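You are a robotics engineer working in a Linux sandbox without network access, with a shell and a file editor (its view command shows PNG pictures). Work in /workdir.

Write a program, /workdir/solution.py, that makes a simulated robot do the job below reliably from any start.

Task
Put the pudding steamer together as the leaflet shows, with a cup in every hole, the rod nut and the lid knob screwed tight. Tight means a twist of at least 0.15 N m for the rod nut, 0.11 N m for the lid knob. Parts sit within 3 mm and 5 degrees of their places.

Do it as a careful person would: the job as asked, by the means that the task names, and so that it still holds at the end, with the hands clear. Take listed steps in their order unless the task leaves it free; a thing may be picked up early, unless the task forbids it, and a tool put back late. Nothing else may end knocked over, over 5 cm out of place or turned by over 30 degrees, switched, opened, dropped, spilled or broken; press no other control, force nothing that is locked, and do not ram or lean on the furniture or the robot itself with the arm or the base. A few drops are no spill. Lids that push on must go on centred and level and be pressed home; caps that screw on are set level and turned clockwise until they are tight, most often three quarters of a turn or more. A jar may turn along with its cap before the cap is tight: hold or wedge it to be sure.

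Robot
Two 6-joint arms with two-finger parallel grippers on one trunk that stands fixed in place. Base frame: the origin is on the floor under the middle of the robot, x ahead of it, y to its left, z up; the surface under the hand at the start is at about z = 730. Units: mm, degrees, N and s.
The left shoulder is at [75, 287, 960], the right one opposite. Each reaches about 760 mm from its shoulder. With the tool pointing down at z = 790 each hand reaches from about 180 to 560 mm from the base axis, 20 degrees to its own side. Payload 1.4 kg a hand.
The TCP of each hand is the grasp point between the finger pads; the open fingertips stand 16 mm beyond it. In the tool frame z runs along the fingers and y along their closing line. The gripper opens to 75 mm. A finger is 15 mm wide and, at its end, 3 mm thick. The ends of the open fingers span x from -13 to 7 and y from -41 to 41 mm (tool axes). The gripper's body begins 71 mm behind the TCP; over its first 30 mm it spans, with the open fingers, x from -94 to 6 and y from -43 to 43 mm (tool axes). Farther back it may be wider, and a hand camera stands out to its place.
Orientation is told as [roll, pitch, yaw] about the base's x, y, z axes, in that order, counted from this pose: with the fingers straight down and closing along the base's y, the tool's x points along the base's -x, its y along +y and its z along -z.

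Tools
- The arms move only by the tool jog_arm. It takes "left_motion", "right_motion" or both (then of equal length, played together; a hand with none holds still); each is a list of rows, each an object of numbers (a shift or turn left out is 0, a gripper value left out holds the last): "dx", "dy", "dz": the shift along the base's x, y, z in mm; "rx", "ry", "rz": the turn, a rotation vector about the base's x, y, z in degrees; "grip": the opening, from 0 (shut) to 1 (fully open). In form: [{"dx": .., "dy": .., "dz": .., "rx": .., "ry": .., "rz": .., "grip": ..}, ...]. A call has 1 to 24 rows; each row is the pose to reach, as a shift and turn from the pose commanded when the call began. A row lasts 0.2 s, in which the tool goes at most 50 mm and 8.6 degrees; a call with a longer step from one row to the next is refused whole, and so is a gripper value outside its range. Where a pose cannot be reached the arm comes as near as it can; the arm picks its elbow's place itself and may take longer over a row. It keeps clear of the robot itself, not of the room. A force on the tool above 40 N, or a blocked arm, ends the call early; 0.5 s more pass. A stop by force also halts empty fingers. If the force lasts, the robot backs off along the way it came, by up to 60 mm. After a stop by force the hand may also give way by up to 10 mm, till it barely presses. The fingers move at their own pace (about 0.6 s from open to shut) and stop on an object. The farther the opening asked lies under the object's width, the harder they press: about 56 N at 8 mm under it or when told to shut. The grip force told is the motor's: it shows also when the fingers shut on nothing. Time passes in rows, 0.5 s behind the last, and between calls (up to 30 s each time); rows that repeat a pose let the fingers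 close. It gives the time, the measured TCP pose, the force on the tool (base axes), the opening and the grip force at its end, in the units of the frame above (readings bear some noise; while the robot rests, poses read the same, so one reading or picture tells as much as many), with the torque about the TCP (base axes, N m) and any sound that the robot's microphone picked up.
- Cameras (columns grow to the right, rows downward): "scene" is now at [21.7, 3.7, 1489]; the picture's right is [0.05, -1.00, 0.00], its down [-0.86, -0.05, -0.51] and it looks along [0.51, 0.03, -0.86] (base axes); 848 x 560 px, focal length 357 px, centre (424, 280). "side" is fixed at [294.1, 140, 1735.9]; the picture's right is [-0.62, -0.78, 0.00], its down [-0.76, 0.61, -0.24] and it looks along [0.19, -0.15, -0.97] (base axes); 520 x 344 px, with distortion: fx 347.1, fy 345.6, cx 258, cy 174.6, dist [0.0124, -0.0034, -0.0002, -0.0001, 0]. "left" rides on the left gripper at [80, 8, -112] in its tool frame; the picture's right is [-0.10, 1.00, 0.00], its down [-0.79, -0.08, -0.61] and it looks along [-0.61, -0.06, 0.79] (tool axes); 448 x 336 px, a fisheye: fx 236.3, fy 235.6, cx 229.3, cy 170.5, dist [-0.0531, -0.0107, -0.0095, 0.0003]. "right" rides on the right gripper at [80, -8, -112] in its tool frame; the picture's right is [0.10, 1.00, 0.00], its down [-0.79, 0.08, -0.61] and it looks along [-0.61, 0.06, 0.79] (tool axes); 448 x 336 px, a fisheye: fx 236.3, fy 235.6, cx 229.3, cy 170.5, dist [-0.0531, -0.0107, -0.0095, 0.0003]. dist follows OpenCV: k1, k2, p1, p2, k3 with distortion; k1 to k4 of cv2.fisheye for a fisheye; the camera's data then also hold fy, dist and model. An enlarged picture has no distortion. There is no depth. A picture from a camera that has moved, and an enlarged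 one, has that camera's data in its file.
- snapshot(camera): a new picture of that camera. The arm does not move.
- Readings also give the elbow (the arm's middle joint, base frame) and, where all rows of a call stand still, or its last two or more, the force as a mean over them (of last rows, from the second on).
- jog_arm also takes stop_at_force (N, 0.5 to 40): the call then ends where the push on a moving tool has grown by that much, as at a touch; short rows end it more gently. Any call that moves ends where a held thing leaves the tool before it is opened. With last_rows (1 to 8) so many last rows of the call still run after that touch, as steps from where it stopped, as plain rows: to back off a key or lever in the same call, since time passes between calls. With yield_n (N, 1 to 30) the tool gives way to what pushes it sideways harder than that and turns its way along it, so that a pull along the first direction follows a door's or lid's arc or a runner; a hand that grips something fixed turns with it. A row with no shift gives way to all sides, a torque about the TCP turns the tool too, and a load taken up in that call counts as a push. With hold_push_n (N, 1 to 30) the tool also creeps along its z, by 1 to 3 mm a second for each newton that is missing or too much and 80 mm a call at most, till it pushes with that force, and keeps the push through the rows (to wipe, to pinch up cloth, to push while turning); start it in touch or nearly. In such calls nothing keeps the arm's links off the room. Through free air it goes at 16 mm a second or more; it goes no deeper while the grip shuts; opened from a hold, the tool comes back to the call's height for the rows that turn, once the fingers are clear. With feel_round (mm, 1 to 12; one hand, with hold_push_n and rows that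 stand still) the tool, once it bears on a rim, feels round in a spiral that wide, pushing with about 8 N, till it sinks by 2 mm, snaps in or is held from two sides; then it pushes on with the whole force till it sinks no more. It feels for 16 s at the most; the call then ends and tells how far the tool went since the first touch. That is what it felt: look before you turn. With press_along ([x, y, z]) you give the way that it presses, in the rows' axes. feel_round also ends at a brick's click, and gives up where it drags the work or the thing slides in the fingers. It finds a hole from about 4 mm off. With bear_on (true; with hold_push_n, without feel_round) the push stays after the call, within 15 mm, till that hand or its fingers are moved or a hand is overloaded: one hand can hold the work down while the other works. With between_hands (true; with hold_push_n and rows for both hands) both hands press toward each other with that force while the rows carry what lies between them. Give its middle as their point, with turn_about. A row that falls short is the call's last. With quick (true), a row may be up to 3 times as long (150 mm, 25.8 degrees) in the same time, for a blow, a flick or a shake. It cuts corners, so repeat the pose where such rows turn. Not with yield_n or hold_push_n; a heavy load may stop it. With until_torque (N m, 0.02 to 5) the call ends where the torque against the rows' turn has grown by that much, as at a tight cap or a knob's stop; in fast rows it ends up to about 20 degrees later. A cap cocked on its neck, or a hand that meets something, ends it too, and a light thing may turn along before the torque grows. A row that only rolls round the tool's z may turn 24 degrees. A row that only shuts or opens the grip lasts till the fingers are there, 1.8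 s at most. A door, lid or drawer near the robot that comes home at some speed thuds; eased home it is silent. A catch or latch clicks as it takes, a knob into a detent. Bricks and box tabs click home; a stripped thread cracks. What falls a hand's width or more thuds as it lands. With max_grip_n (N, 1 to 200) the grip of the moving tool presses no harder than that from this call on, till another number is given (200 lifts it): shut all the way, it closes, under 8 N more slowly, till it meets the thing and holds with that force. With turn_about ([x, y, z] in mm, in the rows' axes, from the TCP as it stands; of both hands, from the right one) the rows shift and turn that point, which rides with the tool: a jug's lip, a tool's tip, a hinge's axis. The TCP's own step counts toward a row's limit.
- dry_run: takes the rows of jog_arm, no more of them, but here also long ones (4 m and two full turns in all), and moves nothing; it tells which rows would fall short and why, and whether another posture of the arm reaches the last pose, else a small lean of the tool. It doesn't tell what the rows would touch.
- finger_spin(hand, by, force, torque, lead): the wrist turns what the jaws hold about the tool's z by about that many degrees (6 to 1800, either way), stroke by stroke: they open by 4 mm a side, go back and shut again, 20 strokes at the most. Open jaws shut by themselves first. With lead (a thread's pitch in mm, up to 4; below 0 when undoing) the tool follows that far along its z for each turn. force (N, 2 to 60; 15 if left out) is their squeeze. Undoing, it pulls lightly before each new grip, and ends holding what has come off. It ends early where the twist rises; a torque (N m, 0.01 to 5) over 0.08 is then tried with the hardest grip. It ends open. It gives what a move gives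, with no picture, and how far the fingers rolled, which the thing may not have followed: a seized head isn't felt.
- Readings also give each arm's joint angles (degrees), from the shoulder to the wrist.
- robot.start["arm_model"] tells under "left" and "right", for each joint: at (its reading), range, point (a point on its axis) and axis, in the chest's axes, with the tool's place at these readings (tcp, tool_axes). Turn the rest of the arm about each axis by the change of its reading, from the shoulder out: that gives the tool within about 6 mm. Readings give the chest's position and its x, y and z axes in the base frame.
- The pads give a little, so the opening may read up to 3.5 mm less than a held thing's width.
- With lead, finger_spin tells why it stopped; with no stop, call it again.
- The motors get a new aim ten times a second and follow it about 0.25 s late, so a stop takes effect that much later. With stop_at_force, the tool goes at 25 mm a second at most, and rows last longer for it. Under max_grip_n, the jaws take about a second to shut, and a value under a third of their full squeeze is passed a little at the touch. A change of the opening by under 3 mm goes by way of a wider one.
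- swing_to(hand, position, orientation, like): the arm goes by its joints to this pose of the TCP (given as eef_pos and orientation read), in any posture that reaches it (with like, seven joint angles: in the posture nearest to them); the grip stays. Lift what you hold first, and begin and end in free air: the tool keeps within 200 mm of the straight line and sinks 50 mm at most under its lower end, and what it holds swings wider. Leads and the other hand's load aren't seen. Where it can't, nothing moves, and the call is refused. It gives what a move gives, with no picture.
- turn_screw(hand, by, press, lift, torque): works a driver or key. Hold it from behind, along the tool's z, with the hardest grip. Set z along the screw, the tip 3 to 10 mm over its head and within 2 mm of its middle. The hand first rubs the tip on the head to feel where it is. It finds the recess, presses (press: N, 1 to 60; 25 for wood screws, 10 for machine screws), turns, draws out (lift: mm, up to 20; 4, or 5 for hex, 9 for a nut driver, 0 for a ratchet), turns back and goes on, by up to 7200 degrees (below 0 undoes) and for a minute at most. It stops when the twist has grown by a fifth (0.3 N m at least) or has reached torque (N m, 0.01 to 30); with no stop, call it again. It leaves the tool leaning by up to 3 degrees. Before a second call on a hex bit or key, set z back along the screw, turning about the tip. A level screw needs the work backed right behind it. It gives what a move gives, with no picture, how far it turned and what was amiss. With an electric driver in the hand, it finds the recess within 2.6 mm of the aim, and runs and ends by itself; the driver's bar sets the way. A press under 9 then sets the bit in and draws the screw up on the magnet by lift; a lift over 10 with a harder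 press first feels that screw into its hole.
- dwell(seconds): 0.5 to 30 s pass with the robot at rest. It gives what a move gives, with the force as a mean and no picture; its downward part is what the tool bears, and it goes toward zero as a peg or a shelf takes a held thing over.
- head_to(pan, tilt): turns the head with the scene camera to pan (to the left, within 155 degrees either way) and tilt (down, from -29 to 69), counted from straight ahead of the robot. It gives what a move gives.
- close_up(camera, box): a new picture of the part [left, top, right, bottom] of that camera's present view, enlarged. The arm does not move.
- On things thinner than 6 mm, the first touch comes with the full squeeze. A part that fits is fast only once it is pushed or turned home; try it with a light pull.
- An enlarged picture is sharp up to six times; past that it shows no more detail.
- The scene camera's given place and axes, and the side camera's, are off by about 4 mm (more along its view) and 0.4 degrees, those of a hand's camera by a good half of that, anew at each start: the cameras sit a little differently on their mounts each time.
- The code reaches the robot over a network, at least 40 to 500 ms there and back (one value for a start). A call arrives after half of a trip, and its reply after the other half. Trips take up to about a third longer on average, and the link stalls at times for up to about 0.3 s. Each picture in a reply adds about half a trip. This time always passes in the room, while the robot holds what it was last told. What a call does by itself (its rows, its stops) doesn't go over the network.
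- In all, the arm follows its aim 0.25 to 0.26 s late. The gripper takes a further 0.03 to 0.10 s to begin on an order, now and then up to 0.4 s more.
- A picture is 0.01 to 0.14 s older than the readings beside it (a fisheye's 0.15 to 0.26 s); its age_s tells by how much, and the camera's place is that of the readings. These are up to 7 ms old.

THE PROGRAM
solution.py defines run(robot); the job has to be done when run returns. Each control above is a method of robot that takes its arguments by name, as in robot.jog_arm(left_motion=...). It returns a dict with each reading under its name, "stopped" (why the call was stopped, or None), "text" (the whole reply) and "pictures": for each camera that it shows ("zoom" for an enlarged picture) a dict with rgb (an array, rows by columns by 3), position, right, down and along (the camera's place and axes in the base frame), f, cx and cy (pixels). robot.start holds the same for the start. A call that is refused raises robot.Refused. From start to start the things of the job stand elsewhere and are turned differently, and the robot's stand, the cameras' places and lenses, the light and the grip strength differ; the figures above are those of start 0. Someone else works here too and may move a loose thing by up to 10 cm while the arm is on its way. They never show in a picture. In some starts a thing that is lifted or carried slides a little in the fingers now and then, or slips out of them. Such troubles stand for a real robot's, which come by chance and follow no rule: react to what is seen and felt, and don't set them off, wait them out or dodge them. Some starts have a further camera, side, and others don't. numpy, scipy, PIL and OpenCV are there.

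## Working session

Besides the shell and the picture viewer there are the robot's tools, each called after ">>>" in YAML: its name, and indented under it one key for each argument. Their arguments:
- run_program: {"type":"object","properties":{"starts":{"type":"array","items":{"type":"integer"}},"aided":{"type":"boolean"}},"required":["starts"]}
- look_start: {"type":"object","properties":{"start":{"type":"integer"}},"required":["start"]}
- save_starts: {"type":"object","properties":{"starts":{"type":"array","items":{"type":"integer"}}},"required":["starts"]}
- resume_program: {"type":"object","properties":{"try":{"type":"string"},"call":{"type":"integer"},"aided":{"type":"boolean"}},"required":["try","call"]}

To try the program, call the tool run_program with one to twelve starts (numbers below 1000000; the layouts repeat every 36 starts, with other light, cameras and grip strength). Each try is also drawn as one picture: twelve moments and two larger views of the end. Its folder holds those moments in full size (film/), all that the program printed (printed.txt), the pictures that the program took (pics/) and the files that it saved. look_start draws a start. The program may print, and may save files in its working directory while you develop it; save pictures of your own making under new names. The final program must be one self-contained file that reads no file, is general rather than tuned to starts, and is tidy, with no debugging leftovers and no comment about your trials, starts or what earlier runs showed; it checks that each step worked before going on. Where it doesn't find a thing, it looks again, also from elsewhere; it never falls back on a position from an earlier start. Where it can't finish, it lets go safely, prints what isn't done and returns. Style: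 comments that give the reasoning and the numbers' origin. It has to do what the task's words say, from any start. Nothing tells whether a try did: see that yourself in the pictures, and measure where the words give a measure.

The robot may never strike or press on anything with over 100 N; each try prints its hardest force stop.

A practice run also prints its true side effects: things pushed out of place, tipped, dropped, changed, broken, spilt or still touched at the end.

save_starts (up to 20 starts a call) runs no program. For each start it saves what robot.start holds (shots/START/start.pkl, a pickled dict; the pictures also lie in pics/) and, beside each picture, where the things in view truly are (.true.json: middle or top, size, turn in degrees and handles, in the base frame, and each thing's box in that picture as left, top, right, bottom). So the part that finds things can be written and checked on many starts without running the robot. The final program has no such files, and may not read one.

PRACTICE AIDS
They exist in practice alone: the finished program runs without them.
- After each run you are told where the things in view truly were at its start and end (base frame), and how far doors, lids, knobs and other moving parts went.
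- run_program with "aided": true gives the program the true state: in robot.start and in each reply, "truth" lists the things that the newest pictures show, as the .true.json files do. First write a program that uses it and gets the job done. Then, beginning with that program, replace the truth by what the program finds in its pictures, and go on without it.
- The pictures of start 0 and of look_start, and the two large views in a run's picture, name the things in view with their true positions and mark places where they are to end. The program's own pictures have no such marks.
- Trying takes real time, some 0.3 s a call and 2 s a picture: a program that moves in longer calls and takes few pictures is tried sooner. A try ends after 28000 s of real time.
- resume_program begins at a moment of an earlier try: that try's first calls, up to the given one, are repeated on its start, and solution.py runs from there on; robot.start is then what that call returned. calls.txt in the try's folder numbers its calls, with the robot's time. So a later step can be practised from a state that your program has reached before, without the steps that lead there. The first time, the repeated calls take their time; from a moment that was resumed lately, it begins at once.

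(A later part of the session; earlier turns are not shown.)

```bash
cd /workdir; cat src/s1_geometry.py src/s2_parts.py src/s3_vision.py
```

```text
import heapq
import itertools
from collections import namedtuple

import cv2
import numpy as np
from scipy.spatial import KDTree

# ======================================================================================
# Geometry. Poses are 4 x 4 matrices; lengths are in mm and angles in degrees.
# ======================================================================================

UP = np.array([0.0, 0.0, 1.0])
DOWN = np.diag([-1.0, 1.0, -1.0])  # the tool's axes at orientation [0, 0, 0]
RANDOM = np.random.default_rng(0)


class Trouble(Exception):
    """A step did not work; the message says what was seen or felt."""


def turn(vector):
    """Rotation matrix of a rotation vector."""
    return cv2.Rodrigues(np.radians(np.asarray(vector, float)))[0]


def turn_of(matrix):
    """Rotation vector of a rotation matrix."""
    return np.degrees(cv2.Rodrigues(np.ascontiguousarray(matrix))[0].ravel())


def rx(angle):
    return turn([angle, 0, 0])


def ry(angle):
    return turn([0, angle, 0])


def rz(angle):
    return turn([0, 0, angle])


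def pose(rotation=np.eye(3), place=(0, 0, 0)):
    result = np.eye(4)
    result[:3, :3], result[:3, 3] = rotation, place
    return result


def inverse(frame):
    return pose(frame[:3, :3].T, -frame[:3, :3].T @ frame[:3, 3])


def carry(frame, points):
    """Points given in a frame, told in that frame's parent."""
    return np.asarray(points, float) @ frame[:3, :3].T + frame[:3, 3]


def shifted(frame, shift):
    return pose(frame[:3, :3], frame[:3, 3] + shift)


def turned(frame, rotation, pivot):
    return pose(rotation @ frame[:3, :3], rotation @ (frame[:3, 3] - pivot) + pivot)


def nudged(frame, step, pivot=None):
    """A pose after a step of three shifts and three turns, the turns about the pivot."""
    return shifted(turned(frame, turn(step[3:]), frame[:3, 3] if pivot is None else pivot), step[:3])


def step_between(start, end):
    return np.r_[end[:3, 3] - start[:3, 3], turn_of(end[:3, :3] @ start[:3, :3].T)]


def length(vector):
    return float(np.linalg.norm(vector))


def unit(vectors):
    return vectors / (np.linalg.norm(vectors, axis=-1, keepdims=True) + 1e-12)


def heading(vector):
    return float(np.degrees(np.arctan2(vector[1], vector[0])))


def toward(angle):
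    """The level unit vector with this heading."""
    return rz(angle)[:, 0]


def wrap(angle, period=360.0):
    return (angle + period / 2) % period - period / 2


def level_distance(start, end):
    return length((end - start)[:2])


def lean_of(frame):
    """The angle between a pose's z axis and the vertical."""
    return float(np.degrees(np.arccos(np.clip(frame[2, 2], -1, 1))))


def swing(start, end):
    """The shortest rotation that takes one unit vector to another."""
    axis = np.cross(start, end)
    return turn(unit(axis) * np.degrees(np.arctan2(length(axis), start @ end)))


def tool_axes(yaw, pitch):
    """The tool's axes with the closing line level and the fingers pitched forward from straight down."""
    return rz(yaw) @ ry(-pitch) @ DOWN


# ======================================================================================
# The steamer's parts. Each is a solid of revolution with its origin in the middle of its
# underside; the sizes were measured on the parts in enlarged pictures.
# ======================================================================================

TABLE = 730.0  # the height of the surface, as given
BOARD_THICKNESS = 12.0
BOARD_HALF = np.array([170.0, 319.5])

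# Columns of an edge point: where it is, the way its edge runs, the way into the face it bounds,
# a point just off the surface for testing sight, whether that face is the brighter side (+1),
# the darker (-1) or either (0), and by how many mm the drawing may be off.
PLACE, TANGENT, INWARD, PROBE, SHADE, SLACK = slice(0, 3), slice(3, 6), slice(6, 9), slice(9, 12), 12, 13


def edge_rows(place, tangent, inward, probe, shade, slack):
    columns = np.broadcast_arrays(place, tangent, inward, place + probe)
    return np.c_[np.hstack(columns), np.tile([shade, slack], (len(place), 1))]


def ring(radius, height, kind, shade=0, slack=0.1, centre=(0, 0)):
    """A circular edge: round a face that looks up ("top"), a hole in one ("hole"), or a wall's lower end ("foot")."""
    angles = np.linspace(0, 2 * np.pi, int(np.clip(10 * np.sqrt(radius) - 8, 6, 80)), endpoint=False)
    out = np.stack([np.cos(angles), np.sin(angles), 0 * angles], 1)
    inward, probe = {"top": (-out, 0.5 * UP), "hole": (out, 0.5 * UP), "foot": (UP, 0.5 * out)}[kind]
    return edge_rows([*centre, height] + radius * out, np.cross(UP, out), inward, probe, shade, slack)


def line(start, end, inward, shade=0, slack=0.1, spacing=3.0):
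    start, end = np.array(start, float), np.array(end, float)
    count = max(2, int(length(end - start) / spacing))
    places = start + (np.arange(count)[:, None] + 0.5) / count * (end - start)
    return edge_rows(places, unit(end - start), inward, 0.5 * UP - 0.5 * np.array(inward), shade, slack)


def rectangle(near, far, half_width, height, **style):
    """The outline of a level face that runs along x."""
    corners = np.array([[near, -half_width, height], [far, -half_width, height],
                        [far, half_width, height], [near, half_width, height]])
    return np.concatenate([line(a, b, np.cross(UP, unit(b - a)), **style)
                           for a, b in zip(corners, np.roll(corners, -1, 0))])


class Shape:
    """A turned shape: its outline as (radius, height), its edges, and walls whose contours show.
    Upright posts, each as (x, y, radius, height), stand for what is not round."""

    def __init__(self, outline, edges, walls=(), holes=(), dome=(), feet=(), posts=()):
        self.outline, self.edges = np.array(outline, float), np.concatenate(edges)
        self.walls, self.holes, self.dome, self.posts = walls, holes, np.array(dome, float), posts
        self.radius, self.height = self.outline.max(0)
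        self.skin = np.concatenate([ring(*corner, "top")[:, PLACE] for corner in outline] + [np.reshape(feet, (-1, 3))])
        # A map, in mm by radius and height, of the distance to the shape with all under it filled in.
        solid = np.zeros((200, 150), np.uint8)
        for (r0, z0), (r1, z1) in zip(self.outline, self.outline[1:]):
            cv2.fillPoly(solid, [np.int32(np.round([(r0, 50), (r0, z0 + 50), (r1, z1 + 50), (r1, 50)]))], 1)
        self.distances = cv2.distanceTransform(1 - solid, cv2.DIST_L2, 5) - cv2.distanceTransform(solid, cv2.DIST_L2, 5)

    def distance(self, points):
        """How far points (in the shape's axes) are from it; below zero inside, and true up to 50 mm."""
        radius, height = np.hypot(points[:, 0], points[:, 1]), points[:, 2]
        result = self.distances[np.clip(height + 50.5, 0, 199).astype(int), np.clip(radius + 0.5, 0, 149).astype(int)]
        for x, y, size, top in self.posts:
            result = np.minimum(result, np.maximum(np.hypot(points[:, 0] - x, points[:, 1] - y) - size, height - top))
        return result

    def edges_from(self, frame, eye):
        """All edge points, with the contours as they run when seen from the eye."""
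        rows = [self.edges]
        local = carry(inverse(frame), eye)
        for (r0, z0), (r1, z1), shade, slack in self.walls:
            taper = (r1 - r0) / (z1 - z0)
            cosine = (r0 + taper * (local[2] - z0)) / (length(local[:2]) + 1e-9)
            if abs(cosine) < 1:
                for side in (-1, 1):
                    out = toward(heading(local) + side * np.degrees(np.arccos(cosine)))
                    rows.append(line(r0 * out + z0 * UP, r1 * out + z1 * UP, -out, shade, slack, 2.5))
        for below, corner, above in zip(self.dome, self.dome[1:], self.dome[2:]):
            # A dome's contour runs where the slope below a corner and the slope above it face different ways.
            points = ring(*corner, "top", 0, 0.4)
            out, sight = -points[:, INWARD], local - points[:, PLACE]
            facing = [(out * sight).sum(1) * dz - sight[:, 2] * dr > 0 for dr, dz in (corner - below, above - corner)]
            points[:, INWARD] -= UP
            points[:, PROBE] += 0.5 * out
            rows.append(points[facing[0] != facing[1]])
        rows = np.concatenate(rows)
        axes = frame[:3, :3].T
        return np.c_[carry(frame, rows[:, PLACE]), rows[:, TANGENT] @ axes, rows[:, INWARD] @ axes,
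                     carry(frame, rows[:, PROBE]), rows[:, SHADE:]]

    def hides(self, points, eye):
        """Whether the shape stands between each point and the eye (both in its own axes)."""
        rays, middle = eye - points, UP * self.height / 2 - points
        share = np.clip((rays * middle).sum(1) / (rays ** 2).sum(1), 0, 1)
        near = np.linalg.norm(middle - share[:, None] * rays, axis=1) < np.hypot(self.radius, self.height / 2)
        result = np.zeros(len(points), bool)
        if not near.any():
            return result
        (x, y, z), (dx, dy, dz) = points[near].T[:, :, None], rays[near].T[:, :, None]
        (r0, z0), (r1, z1) = self.outline[:-1].T, self.outline[1:].T
        level = z0 == z1
        taper = (r1 - r0) / np.where(level, 1, z1 - z0)
        radius, growth = r0 + taper * (z - z0), taper * dz
        a, b, c = dx * dx + dy * dy - growth ** 2, x * dx + y * dy - radius * growth, x * x + y * y - radius ** 2
        with np.errstate(invalid="ignore", divide="ignore"):
            for sign in (-1, 1):
                t = np.where(level, (z0 - z) / dz, (-b + sign * np.sqrt(b * b - a * c)) / a)
                hit_x, hit_y, hit_z = x + t * dx, y + t * dy, z + t * dz
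                reach = np.hypot(hit_x, hit_y)
                hit = (t > 0) & (t < 1) & np.where(level, (reach - r0) * (reach - r1) < 0, (hit_z - z0) * (hit_z - z1) < 0)
                for hole_x, hole_y in self.holes:
                    hit &= np.hypot(hit_x - hole_x, hit_y - hole_y) > HOLE_RADIUS
                result[near] |= hit.any(1)
        return result


class Board(Shape):
    """The board that the parts are laid out on; its origin is in the middle of its top."""

    def hides(self, points, eye):
        crossing = points + (eye - points) * (points[:, 2:] / (points[:, 2:] - eye[2]))
        return (points[:, 2] < 0) & (abs(crossing[:, :2]) < BOARD_HALF).all(1)


HOLE_RADIUS = 21.8
HOLES = [41.0 * toward(angle)[:2] for angle in (0, 120, 240)]
STEAM_HOLES = [radius * toward(angle + side)[:2] for angle in (60, 180, 300)
               for radius, side in ((30, 0), (44, 0), (58, 0), (56, 14), (56, -14))]
DOME = [(75.9, 1), (74.2, 58.9), (71.1, 65.1), (64.3, 69.8), (55.6, 74.6), (42, 80.3), (22, 85.3), (3, 87.8)]


def plate_edges(height):
    return ([ring(69, height, "top", 1)] + [ring(HOLE_RADIUS, height, "hole", 1, centre=hole) for hole in HOLES]
            + [ring(2, height, "hole", 1, 0.2, hole) for hole in STEAM_HOLES])


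def bore_edges(height):
    """The mouth of the tube or of the flat tier's hub: a bright face, a chamfer and the dark bore."""
    return [ring(8, height, "top", 1), ring(5.6, height, "hole", 1, 0.15), ring(4.4, height - 1.3, "hole", 1, 0.15)]


SHAPES = {
    "board": Board([(0, 0)], [rectangle(-BOARD_HALF[0], BOARD_HALF[0], BOARD_HALF[1], 0, slack=1.0, spacing=15)],
                   posts=[(-110, y, 5, 12) for y in (-142, -202)]),
    "pan": Shape([(0, 0), (72, 0), (74, 32), (80, 34), (81, 45.3), (79, 45.3), (78, 34), (72, 34), (71, 2), (0, 2)],
                 [ring(81, 45.3, "top", 1, 0.3)] + [rectangle(*ends, 19.5, 29.5, slack=0.8) for ends in ((-103, -60), (60, 103))],
                 posts=[(x, y, 11, 30) for x in (-94, -80, 80, 94) for y in (-10, 10)]),
    "footed tier": Shape([(0, 23.7), (69, 23.7), (69, 25.7), (4, 25.7), (4, 92), (3, 93.4), (0, 93.4)],
                         plate_edges(25.7) + [ring(3, 93.4, "top", 1)], [((4, 28), (4, 91), 0, 0.1)], HOLES,
                         feet=[51 * toward(angle) for angle in (60, 180, 300)]),
    "flat tier": Shape([(4.4, 0), (69, 0), (69, 2.2), (8, 2.2), (8, 16), (5.6, 16), (4.4, 14.7), (4.4, 0)],
                       plate_edges(2.2) + bore_edges(16), [((8, 3), (8, 16), 0, 0.1)], HOLES),
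    "cup": Shape([(0, 0), (16.6, 0), (21.2, 19.8), (24.7, 20), (24.7, 30), (25.5, 31.3), (23.9, 31.3), (23.9, 21), (20.4, 21),
                  (15.6, 1), (0, 1)],
                 [ring(25.6, 31.3, "top", 1, 0.2), ring(20.4, 21, "hole", 0, 0.2), ring(15.4, 1, "top", 0, 0.3),
                  ring(24.7, 20, "foot", 0, 0.4), ring(16.6, 0, "foot", 0, 0.4)],
                 [((16.6, 0), (21.2, 19.8), 0, 0.4), ((24.7, 20), (24.7, 30), 0, 0.4)]),
    "tube": Shape([(4.4, 0), (8, 0), (8, 40), (5.6, 40), (4.4, 38.7), (4.4, 0)],
                  bore_edges(40) + [ring(8, 0, "foot")], [((8, 1), (8, 39), 0, 0.1)]),
    "nut": Shape([(4.1, 0), (9, 0), (9, 5), (12.4, 5), (12.4, 17), (11.5, 17.7), (4.1, 17.7), (4.1, 0)],
                 [ring(12.3, 17.2, "top", 1, 0.4), ring(4.1, 17.7, "hole", 1), ring(12.4, 5, "foot", 0, 0.4),
                  ring(9, 0, "foot", 0, 0.2)], [((12.5, 5), (12.5, 17), 0, 0.3), ((9, 0), (9, 5), 0, 0.2)]),
    # The lid's wall mirrors what is round it, so its edges there count for little.
    "lid": Shape(DOME + [(3, 96.8), (1.7, 98), (0, 98)], [ring(75.9, 1, "foot", 0, 2), ring(3, 87.8, "foot", 0, 0.2), ring(1.7, 98, "top")],
                 [(*DOME[:2], 0, 2), ((3, 88), (3, 96.8), 0, 0.1)], dome=DOME),
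    "knob": Shape([(0, 0), (10.8, 0), (10.8, 12), (16, 14), (16, 24.2), (13.1, 27.2), (0, 27.2)],
                  [ring(13.1, 27.2, "top"), ring(16, 24.2, "top"), ring(16, 14, "foot", 0, 0.3),
                   ring(10.8, 0, "foot", 0, 0.3)], [((16, 14), (16, 24), 0, 0.1), ((10.8, 0), (10.8, 12), 0, 0.2)]),
}


def resting(shape, axes, spot):
    """The pose in which a shape with these axes just touches the surface, its middle over the spot."""
    return pose(axes, spot - axes[:, 2] * [1, 1, 0] * shape.height / 2 - (shape.skin @ axes[2]).min() * UP)


class Gripper:
    """The gripper at one opening, in the tool's axes. A finger is a three-cornered plate: its edge on the
    camera's side is straight, its end 10 mm wide and 3 mm thick, and its far edge slants back at 45 degrees."""

    def __init__(self, opening):
        self.half = opening / 2

    @staticmethod
    def thickness(depth):
        return np.interp(depth, [-50, -10, 16], [24, 7.7, 2.9])

    def edges_from(self, frame, eye):
        """The fingers' outline as the hand's camera sees it; this is only used in the tool's axes."""
        rows = []
        for side in (-1, 1):
            tip, knee, root = ([5.5, side * (self.half + self.thickness(z)), z] for z in (16, -10, -30))
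            across = np.array([0, side, 0])
            rows += [line(tip, knee, -across, -1, 0.2, 1.5), line(knee, root, -across, -1, 0.3, 1.5),
                     line([5.5, side * self.half, 16], tip, -UP, -1, 0.1, 0.5),
                     line([-4.5, side * self.half, 16], [-40, side * self.half, -20], across, -1, 0.3)]
< truncated lines 313-329 >
...the camera, for keeping clear of things."""
        rim = [(5.5, z) for z in range(16, -57, -8)] + [(-4.5 - s, 16 - s) for s in range(0, 45, 5)] + [(-64, -38), (-80, -48)]
        fingers = [(x, side * (self.half + outer * self.thickness(z)), z) for x, z in rim for side in (-1, 1) for outer in (0, 1)]
        body = itertools.product((-94, -70, -45, -20, 6), (-50, -25, 0, 25, 50), (-58, -100))
        camera = itertools.product((65, 82, 99), (-22, 0, 22), (-100, -118, -136))
        return np.array(fingers + list(body) + list(camera), float)


KNOWN = np.array([0.4, 0.4, 0.2, 0.15, 0.15, 0.3])  # the doubt in the pose of a part at rest that has been seen well


class Body:
    """Anything with a pose; a part also has a name and a shape."""

    def __init__(self, frame, name=None, shape=None):
        self.pose, self.name, self.shape = frame, name, shape or SHAPES.get(name)
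        self.doubt = KNOWN  # standard deviations of the pose: three shifts and three turns, in the base's axes

    def place(self, height=0.0):
        """The point on its axis at this height."""
        return carry(self.pose, height * UP)

    def middle(self):
        return self.place(self.shape.height / 2)

    def skin(self):
        return carry(self.pose, self.shape.skin)

    def distance(self, points):
        return self.shape.distance(carry(inverse(self.pose), points)).min()


# ======================================================================================
# Seeing. Everything is measured in one way: the edges of known shapes are drawn into a
# picture, and the poses that are free are changed till they lie on the picture's edges.
# ======================================================================================

class Picture:
    """One picture with its lens, and its edges at several scales."""

    def __init__(self, data):
        self.rgb = np.asarray(data["rgb"])
        self.height, self.width = self.rgb.shape[:2]
        self.focal = np.array([data["f"], data.get("fy", data["f"])], float)
        self.centre = np.array([data["cx"], data["cy"]], float) - 0.5  # told from a pixel's corner
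        self.fisheye = data["dist"] if data.get("model") == "fisheye" else None
        left, _, right = np.linalg.svd(np.array([data["right"], data["down"], data["along"]]).T)
        self.pose = pose(left @ right, data["position"])
        # Brightness, and blue against red: the hue tells steel from the board and from wood
        # even where they are equally bright. Red and green weigh most, as the board is blue.
        red, green, blue = np.moveaxis(self.rgb.astype(np.float32), 2, 0)
        self.tones = np.dstack([0.5 * red + 0.4 * green + 0.1 * blue, 0.9 * (blue - red)])
        self.slopes = self.slopes_of(self.tones, 0.8)
        self.fields = {}

    @staticmethod
    def slopes_of(tones, blur):
        smooth = cv2.GaussianBlur(tones, (0, 0), blur)
        return np.dstack([cv2.Scharr(smooth, cv2.CV_32F, 1, 0), cv2.Scharr(smooth, cv2.CV_32F, 0, 1)]) / 32

    def field(self, level):
        """Edge directions at 1 / 2^level of the size: two channels unsigned, two signed."""
        if level not in self.fields:
            tones = self.tones
            for _ in range(level):
                tones = cv2.pyrDown(tones)
            slopes = self.slopes_of(tones, 0.7)
            across, along = slopes[..., :2], slopes[..., 2:]
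            power = (slopes ** 2).sum(2) + 4.0 ** 2  # grain gives slopes of up to about 4 levels a pixel
            field = np.dstack([(across ** 2 - along ** 2).sum(2) / power, 2 * (across * along).sum(2) / power,
                               across[..., 0] / np.sqrt(power), along[..., 0] / np.sqrt(power)])
            self.fields[level] = cv2.GaussianBlur(field, (0, 0), 0.8)
        return self.fields[level]

    def project(self, points):
        """Pixels of points given in the camera's axes; those out of the lens's field land far outside."""
        flat, depth = points[..., :2], points[..., 2:]
        if self.fisheye is None:
            return np.where(depth > 5, self.centre + self.focal * flat / np.maximum(depth, 5), -1e4)
        radius = np.linalg.norm(flat, axis=-1, keepdims=True) + 1e-9
        angle = np.arctan2(radius, depth)
        bent = angle * (1 + sum(k * angle ** (2 * i + 2) for i, k in enumerate(self.fisheye)))
        return np.where(angle < 1.0, self.centre + self.focal * flat * bent / radius, -1e4)  # black from 1.03 rad on

    def inside(self, pixels, margin=3):
        return ((pixels > margin) & (pixels < [self.width - 1 - margin, self.height - 1 - margin])).all(-1)


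def sample(image, pixels):
    """Values of an image at a two-dimensional array of pixels."""
    return cv2.remap(image, pixels.astype(np.float32), None, cv2.INTER_LINEAR, borderMode=cv2.BORDER_CONSTANT)


class Freedom:
    """How some bodies may have moved together: each column of the basis is one standard deviation."""

    def __init__(self, bodies, basis, pivot=None):
        self.bodies = bodies
        self.pivot = bodies[0].pose[:3, 3].copy() if pivot is None else pivot
        basis = np.asarray(basis, float)
        self.basis = np.diag(basis)[:, basis > 0] if basis.ndim == 1 else basis


class Fit:
    """The poses that make the drawn edges of some parts meet the edges in pictures from one camera.
    Screens only hide things. Minor freedoms are too small to be searched; they only take up small errors."""

    def __init__(self, pictures, camera, parts, freedoms, screens=(), minor=()):
        self.pictures, self.camera, self.parts, self.screens = pictures, camera, list(parts), list(screens)
        self.freedoms, self.major = list(freedoms) + list(minor), len(freedoms)
        self.columns = np.cumsum([0] + [freedom.basis.shape[1] for freedom in self.freedoms])
        self.state = np.zeros(self.columns[-1])  # in standard deviations
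        self.spread = np.eye(len(self.state))
        self.views = []

    def pose_of(self, body, minor=True):
        result = body.pose
        for index in reversed(range(len(self.freedoms) if minor else self.major)):
            freedom, state = self.freedoms[index], self.state[self.columns[index]:self.columns[index + 1]]
            if body in freedom.bodies:
                result = nudged(result, freedom.basis @ state, freedom.pivot)
        return result

    def draw(self):
        """Find the edge points in sight, their pixels, and how these move with the state."""
        camera = self.pose_of(self.camera)
        eye, to_camera = camera[:3, 3], inverse(camera)
        poses = {body: self.pose_of(body) for body in self.parts + self.screens}
        edges = [part.shape.edges_from(poses[part], eye) for part in self.parts]
        owner = np.repeat(np.arange(len(edges)), [len(rows) for rows in edges])
        edges = np.concatenate(edges)
        wanted = np.any([picture.inside(picture.project(carry(to_camera, edges[:, PLACE])))
                         for picture in self.pictures], axis=0)
        for body, frame in poses.items():
            if body in self.parts and isinstance(body.shape, Gripper):
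                continue  # only its outline is drawn
            back = inverse(frame)
            wanted[wanted] = ~body.shape.hides(carry(back, edges[wanted, PROBE]), carry(back, eye))
        edges, owner = edges[wanted], owner[wanted]
        motion = np.zeros((len(edges), 3, len(self.state)))
        for freedom, first, last in zip(self.freedoms, self.columns, self.columns[1:]):
            share = np.array([float(part in freedom.bodies) - (self.camera in freedom.bodies) for part in self.parts])
            lever = (edges[:, PLACE] - freedom.pivot)[:, :, None]
            swept = np.cross(np.radians(freedom.basis[3:])[None], lever, axis=1)
            motion[:, :, first:last] = share[owner, None, None] * (freedom.basis[:3] + swept)
        self.views = []
        for picture in self.pictures:
            pixels = picture.project(carry(to_camera, edges[:, PLACE]))
            seen = picture.inside(pixels)
            rows, pixels = edges[seen], pixels[seen]
            lens = np.stack([picture.project(carry(to_camera, rows[:, PLACE] + 0.01 * axis)) - pixels
                             for axis in np.eye(3)], axis=2) / 0.01
            normal = unit(np.einsum("nij,nj->ni", lens, rows[:, TANGENT])) @ [[0, 1], [-1, 0]]
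            normal *= np.where(np.einsum("ni,nij,nj->n", normal, lens, rows[:, INWARD]) < 0, -1, 1)[:, None]
            self.views.append(dict(picture=picture, pixels=pixels, normal=normal, owner=owner[seen],
                                   motion=lens @ motion[seen], edges=rows,
                                   noise=np.hypot(0.3, rows[:, SLACK] * np.linalg.norm(lens, axis=(1, 2)) / 1.4)))

    def score(self, steps, blur, shading=1.0):
        """How well edges of the right direction and shading lie under the drawn ones, for each trial step."""
        total, count = np.zeros(len(steps)), 0
        for view in self.views:
            if not len(view["pixels"]):
                continue
            every = slice(None, None, 1 + len(view["pixels"]) // 250)
            zoom = view["picture"].focal[0] / min(picture.focal[0] for picture in self.pictures)
            level = int(np.clip(np.round(np.log2(blur * zoom)), 0, 4))
            pixels = view["pixels"][every] + np.einsum("nij,kj->kni", view["motion"][every], steps, optimize=True)
            x, y = view["normal"][every].T
            shade = shading * view["edges"][every, SHADE]
            wanted = np.stack([x * x - y * y, 2 * x * y, shade * x, shade * y], 1).astype(np.float32)
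            total += sample(view["picture"].field(level), pixels / 2 ** level).reshape(len(steps), -1) @ wanted.ravel()
            count += len(wanted)
        return total / max(count, 1)

    def search(self):
        """Try random states from the whole doubt, then ever nearer round the best, on ever finer edges."""
        self.draw()
        widest = min(picture.focal[0] for picture in self.pictures)
        rows = np.concatenate([np.einsum("ni,nij->nj", view["normal"], view["motion"])
                               * widest / view["picture"].focal[0] for view in self.views])
        if len(rows) < 8:
            return self
        rows[:, self.columns[self.major]:] = 0
        power, ways = np.linalg.eigh(rows.T @ rows / len(rows))
        power, ways = power[-self.columns[self.major]:], ways[:, -self.columns[self.major]:]
        effect = np.sqrt(np.maximum(power, 1e-9))  # pixels for one standard deviation along each way
        finest = widest / max(picture.focal[0] for picture in self.pictures)
        blur, seeds, width = max(effect.max() / 4, finest), np.zeros((1, len(effect))), 1.3 * np.ones(len(effect))
        tries = int(np.clip(150 * np.prod(np.maximum(effect / blur, 1)), 200, 5000))
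        while True:
            steps = seeds[:, None] + RANDOM.normal(size=(len(seeds), tries, len(effect))) * width * (effect > blur / 3)
            steps[:, 0] = seeds
            steps = steps.reshape(-1, len(effect))
            merit = self.score(steps @ ways.T, blur) - 0.004 * ((self.state + steps @ ways.T) ** 2).sum(1)
            order = np.argsort(-merit)
            kept = [order[0]]
            for index in order[1:300]:
                if len(kept) < 8 and np.linalg.norm((steps[kept] - steps[index]) * effect, axis=1).min() > 1.5 * blur:
                    kept.append(index)
            if blur < 0.75 * finest:
                break
            seeds, tries, width, blur = steps[kept], 120, np.minimum(0.7, 0.6 * blur / effect), blur * 0.6
        self.state = self.state + ways @ steps[order[0]]
        return self

    @staticmethod
    def match(view, reach):
        """Distance along each normal to the likeliest edge within reach, and that edge's strength."""
        offsets = np.linspace(-1, 1, 25) * reach[:, None]
        slopes = sample(view["picture"].slopes, view["pixels"][:, None] + offsets[..., None] * view["normal"][:, None])
        x, y = view["normal"].T[:, :, None, None]
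        across, along = slopes[..., :2] * x + slopes[..., 2:] * y, slopes[..., 2:] * x - slopes[..., :2] * y
        strength = np.linalg.norm(across, axis=2)
        merit = np.sqrt(np.maximum(strength - np.linalg.norm(along, axis=2), 0))
        merit *= np.where(across[..., 0] * view["edges"][:, SHADE, None] < 0, 0.4, 1.0)
        merit *= np.exp(-(offsets / reach[:, None]) ** 2)
        peak = (strength[:, 1:-1] >= strength[:, :-2]) & (strength[:, 1:-1] > strength[:, 2:])
        best, each = (merit[:, 1:-1] * peak).argmax(1) + 1, np.arange(len(reach))
        before, at, after = (strength[each, best + k] for k in (-1, 0, 1))
        fine = np.clip(0.5 * (before - after) / (before - 2 * at + after - 1e-9), -1, 1) * reach / 12
        found = peak[each, best - 1] & (at > 1.5 * np.linalg.norm(along[each, best], axis=1))
        return offsets[each, best] + fine, at * found

    def refine(self, reaches=(5, 3.5, 2.5, 2, 2)):
        """Least squares on the distances to the nearest edges; those far off count for little."""
        for reach in reaches:
            self.draw()
            self.views = [view for view in self.views if len(view["pixels"])]
            if not self.views:
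                break
            for view in self.views:
                view["gap"], view["strength"] = self.match(view, reach + 1.5 * view["noise"])
                view["rows"] = np.einsum("ni,nij->nj", view["normal"], view["motion"])
            rows, gap, noise, strength, owner = (np.concatenate([view[key] for view in self.views])
                                                 for key in ("rows", "gap", "noise", "strength", "owner"))
            # A part's errors go together, so however many points it has, they count as 30 at most.
            trust = strength ** 2 / (strength ** 2 + 5.0 ** 2)
            trust *= np.minimum(1, 30 / (np.bincount(owner, trust) + 1e-9))[owner] / noise ** 2
            step = np.zeros(len(self.state))
            for tolerance in (0.6 * reach, 0.4 * reach, 0.25 * reach, 0.2 * reach):
                weight = trust / (1 + ((gap - rows @ step) / (tolerance + 1.5 * noise)) ** 2) ** 2
                self.spread = np.linalg.inv(rows.T @ (rows * weight[:, None]) + np.eye(len(step)))
                step = self.spread @ (rows.T @ (weight * gap) - self.state)
            self.state = self.state + step
            for view in self.views:
                view["met"] = (view["strength"] > 2.5) & (abs(view["gap"] - view["rows"] @ step) < 0.4 + 1.5 * view["noise"])
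        return self

    def count(self, part):
        return sum(int((view["owner"] == self.parts.index(part)).sum()) for view in self.views)

    def support(self, part):
        """The share of a part's edge points in sight that lie on an edge of the picture."""
        met = sum(int(view["met"][view["owner"] == self.parts.index(part)].sum()) for view in self.views)
        return met / max(self.count(part), 10)
```

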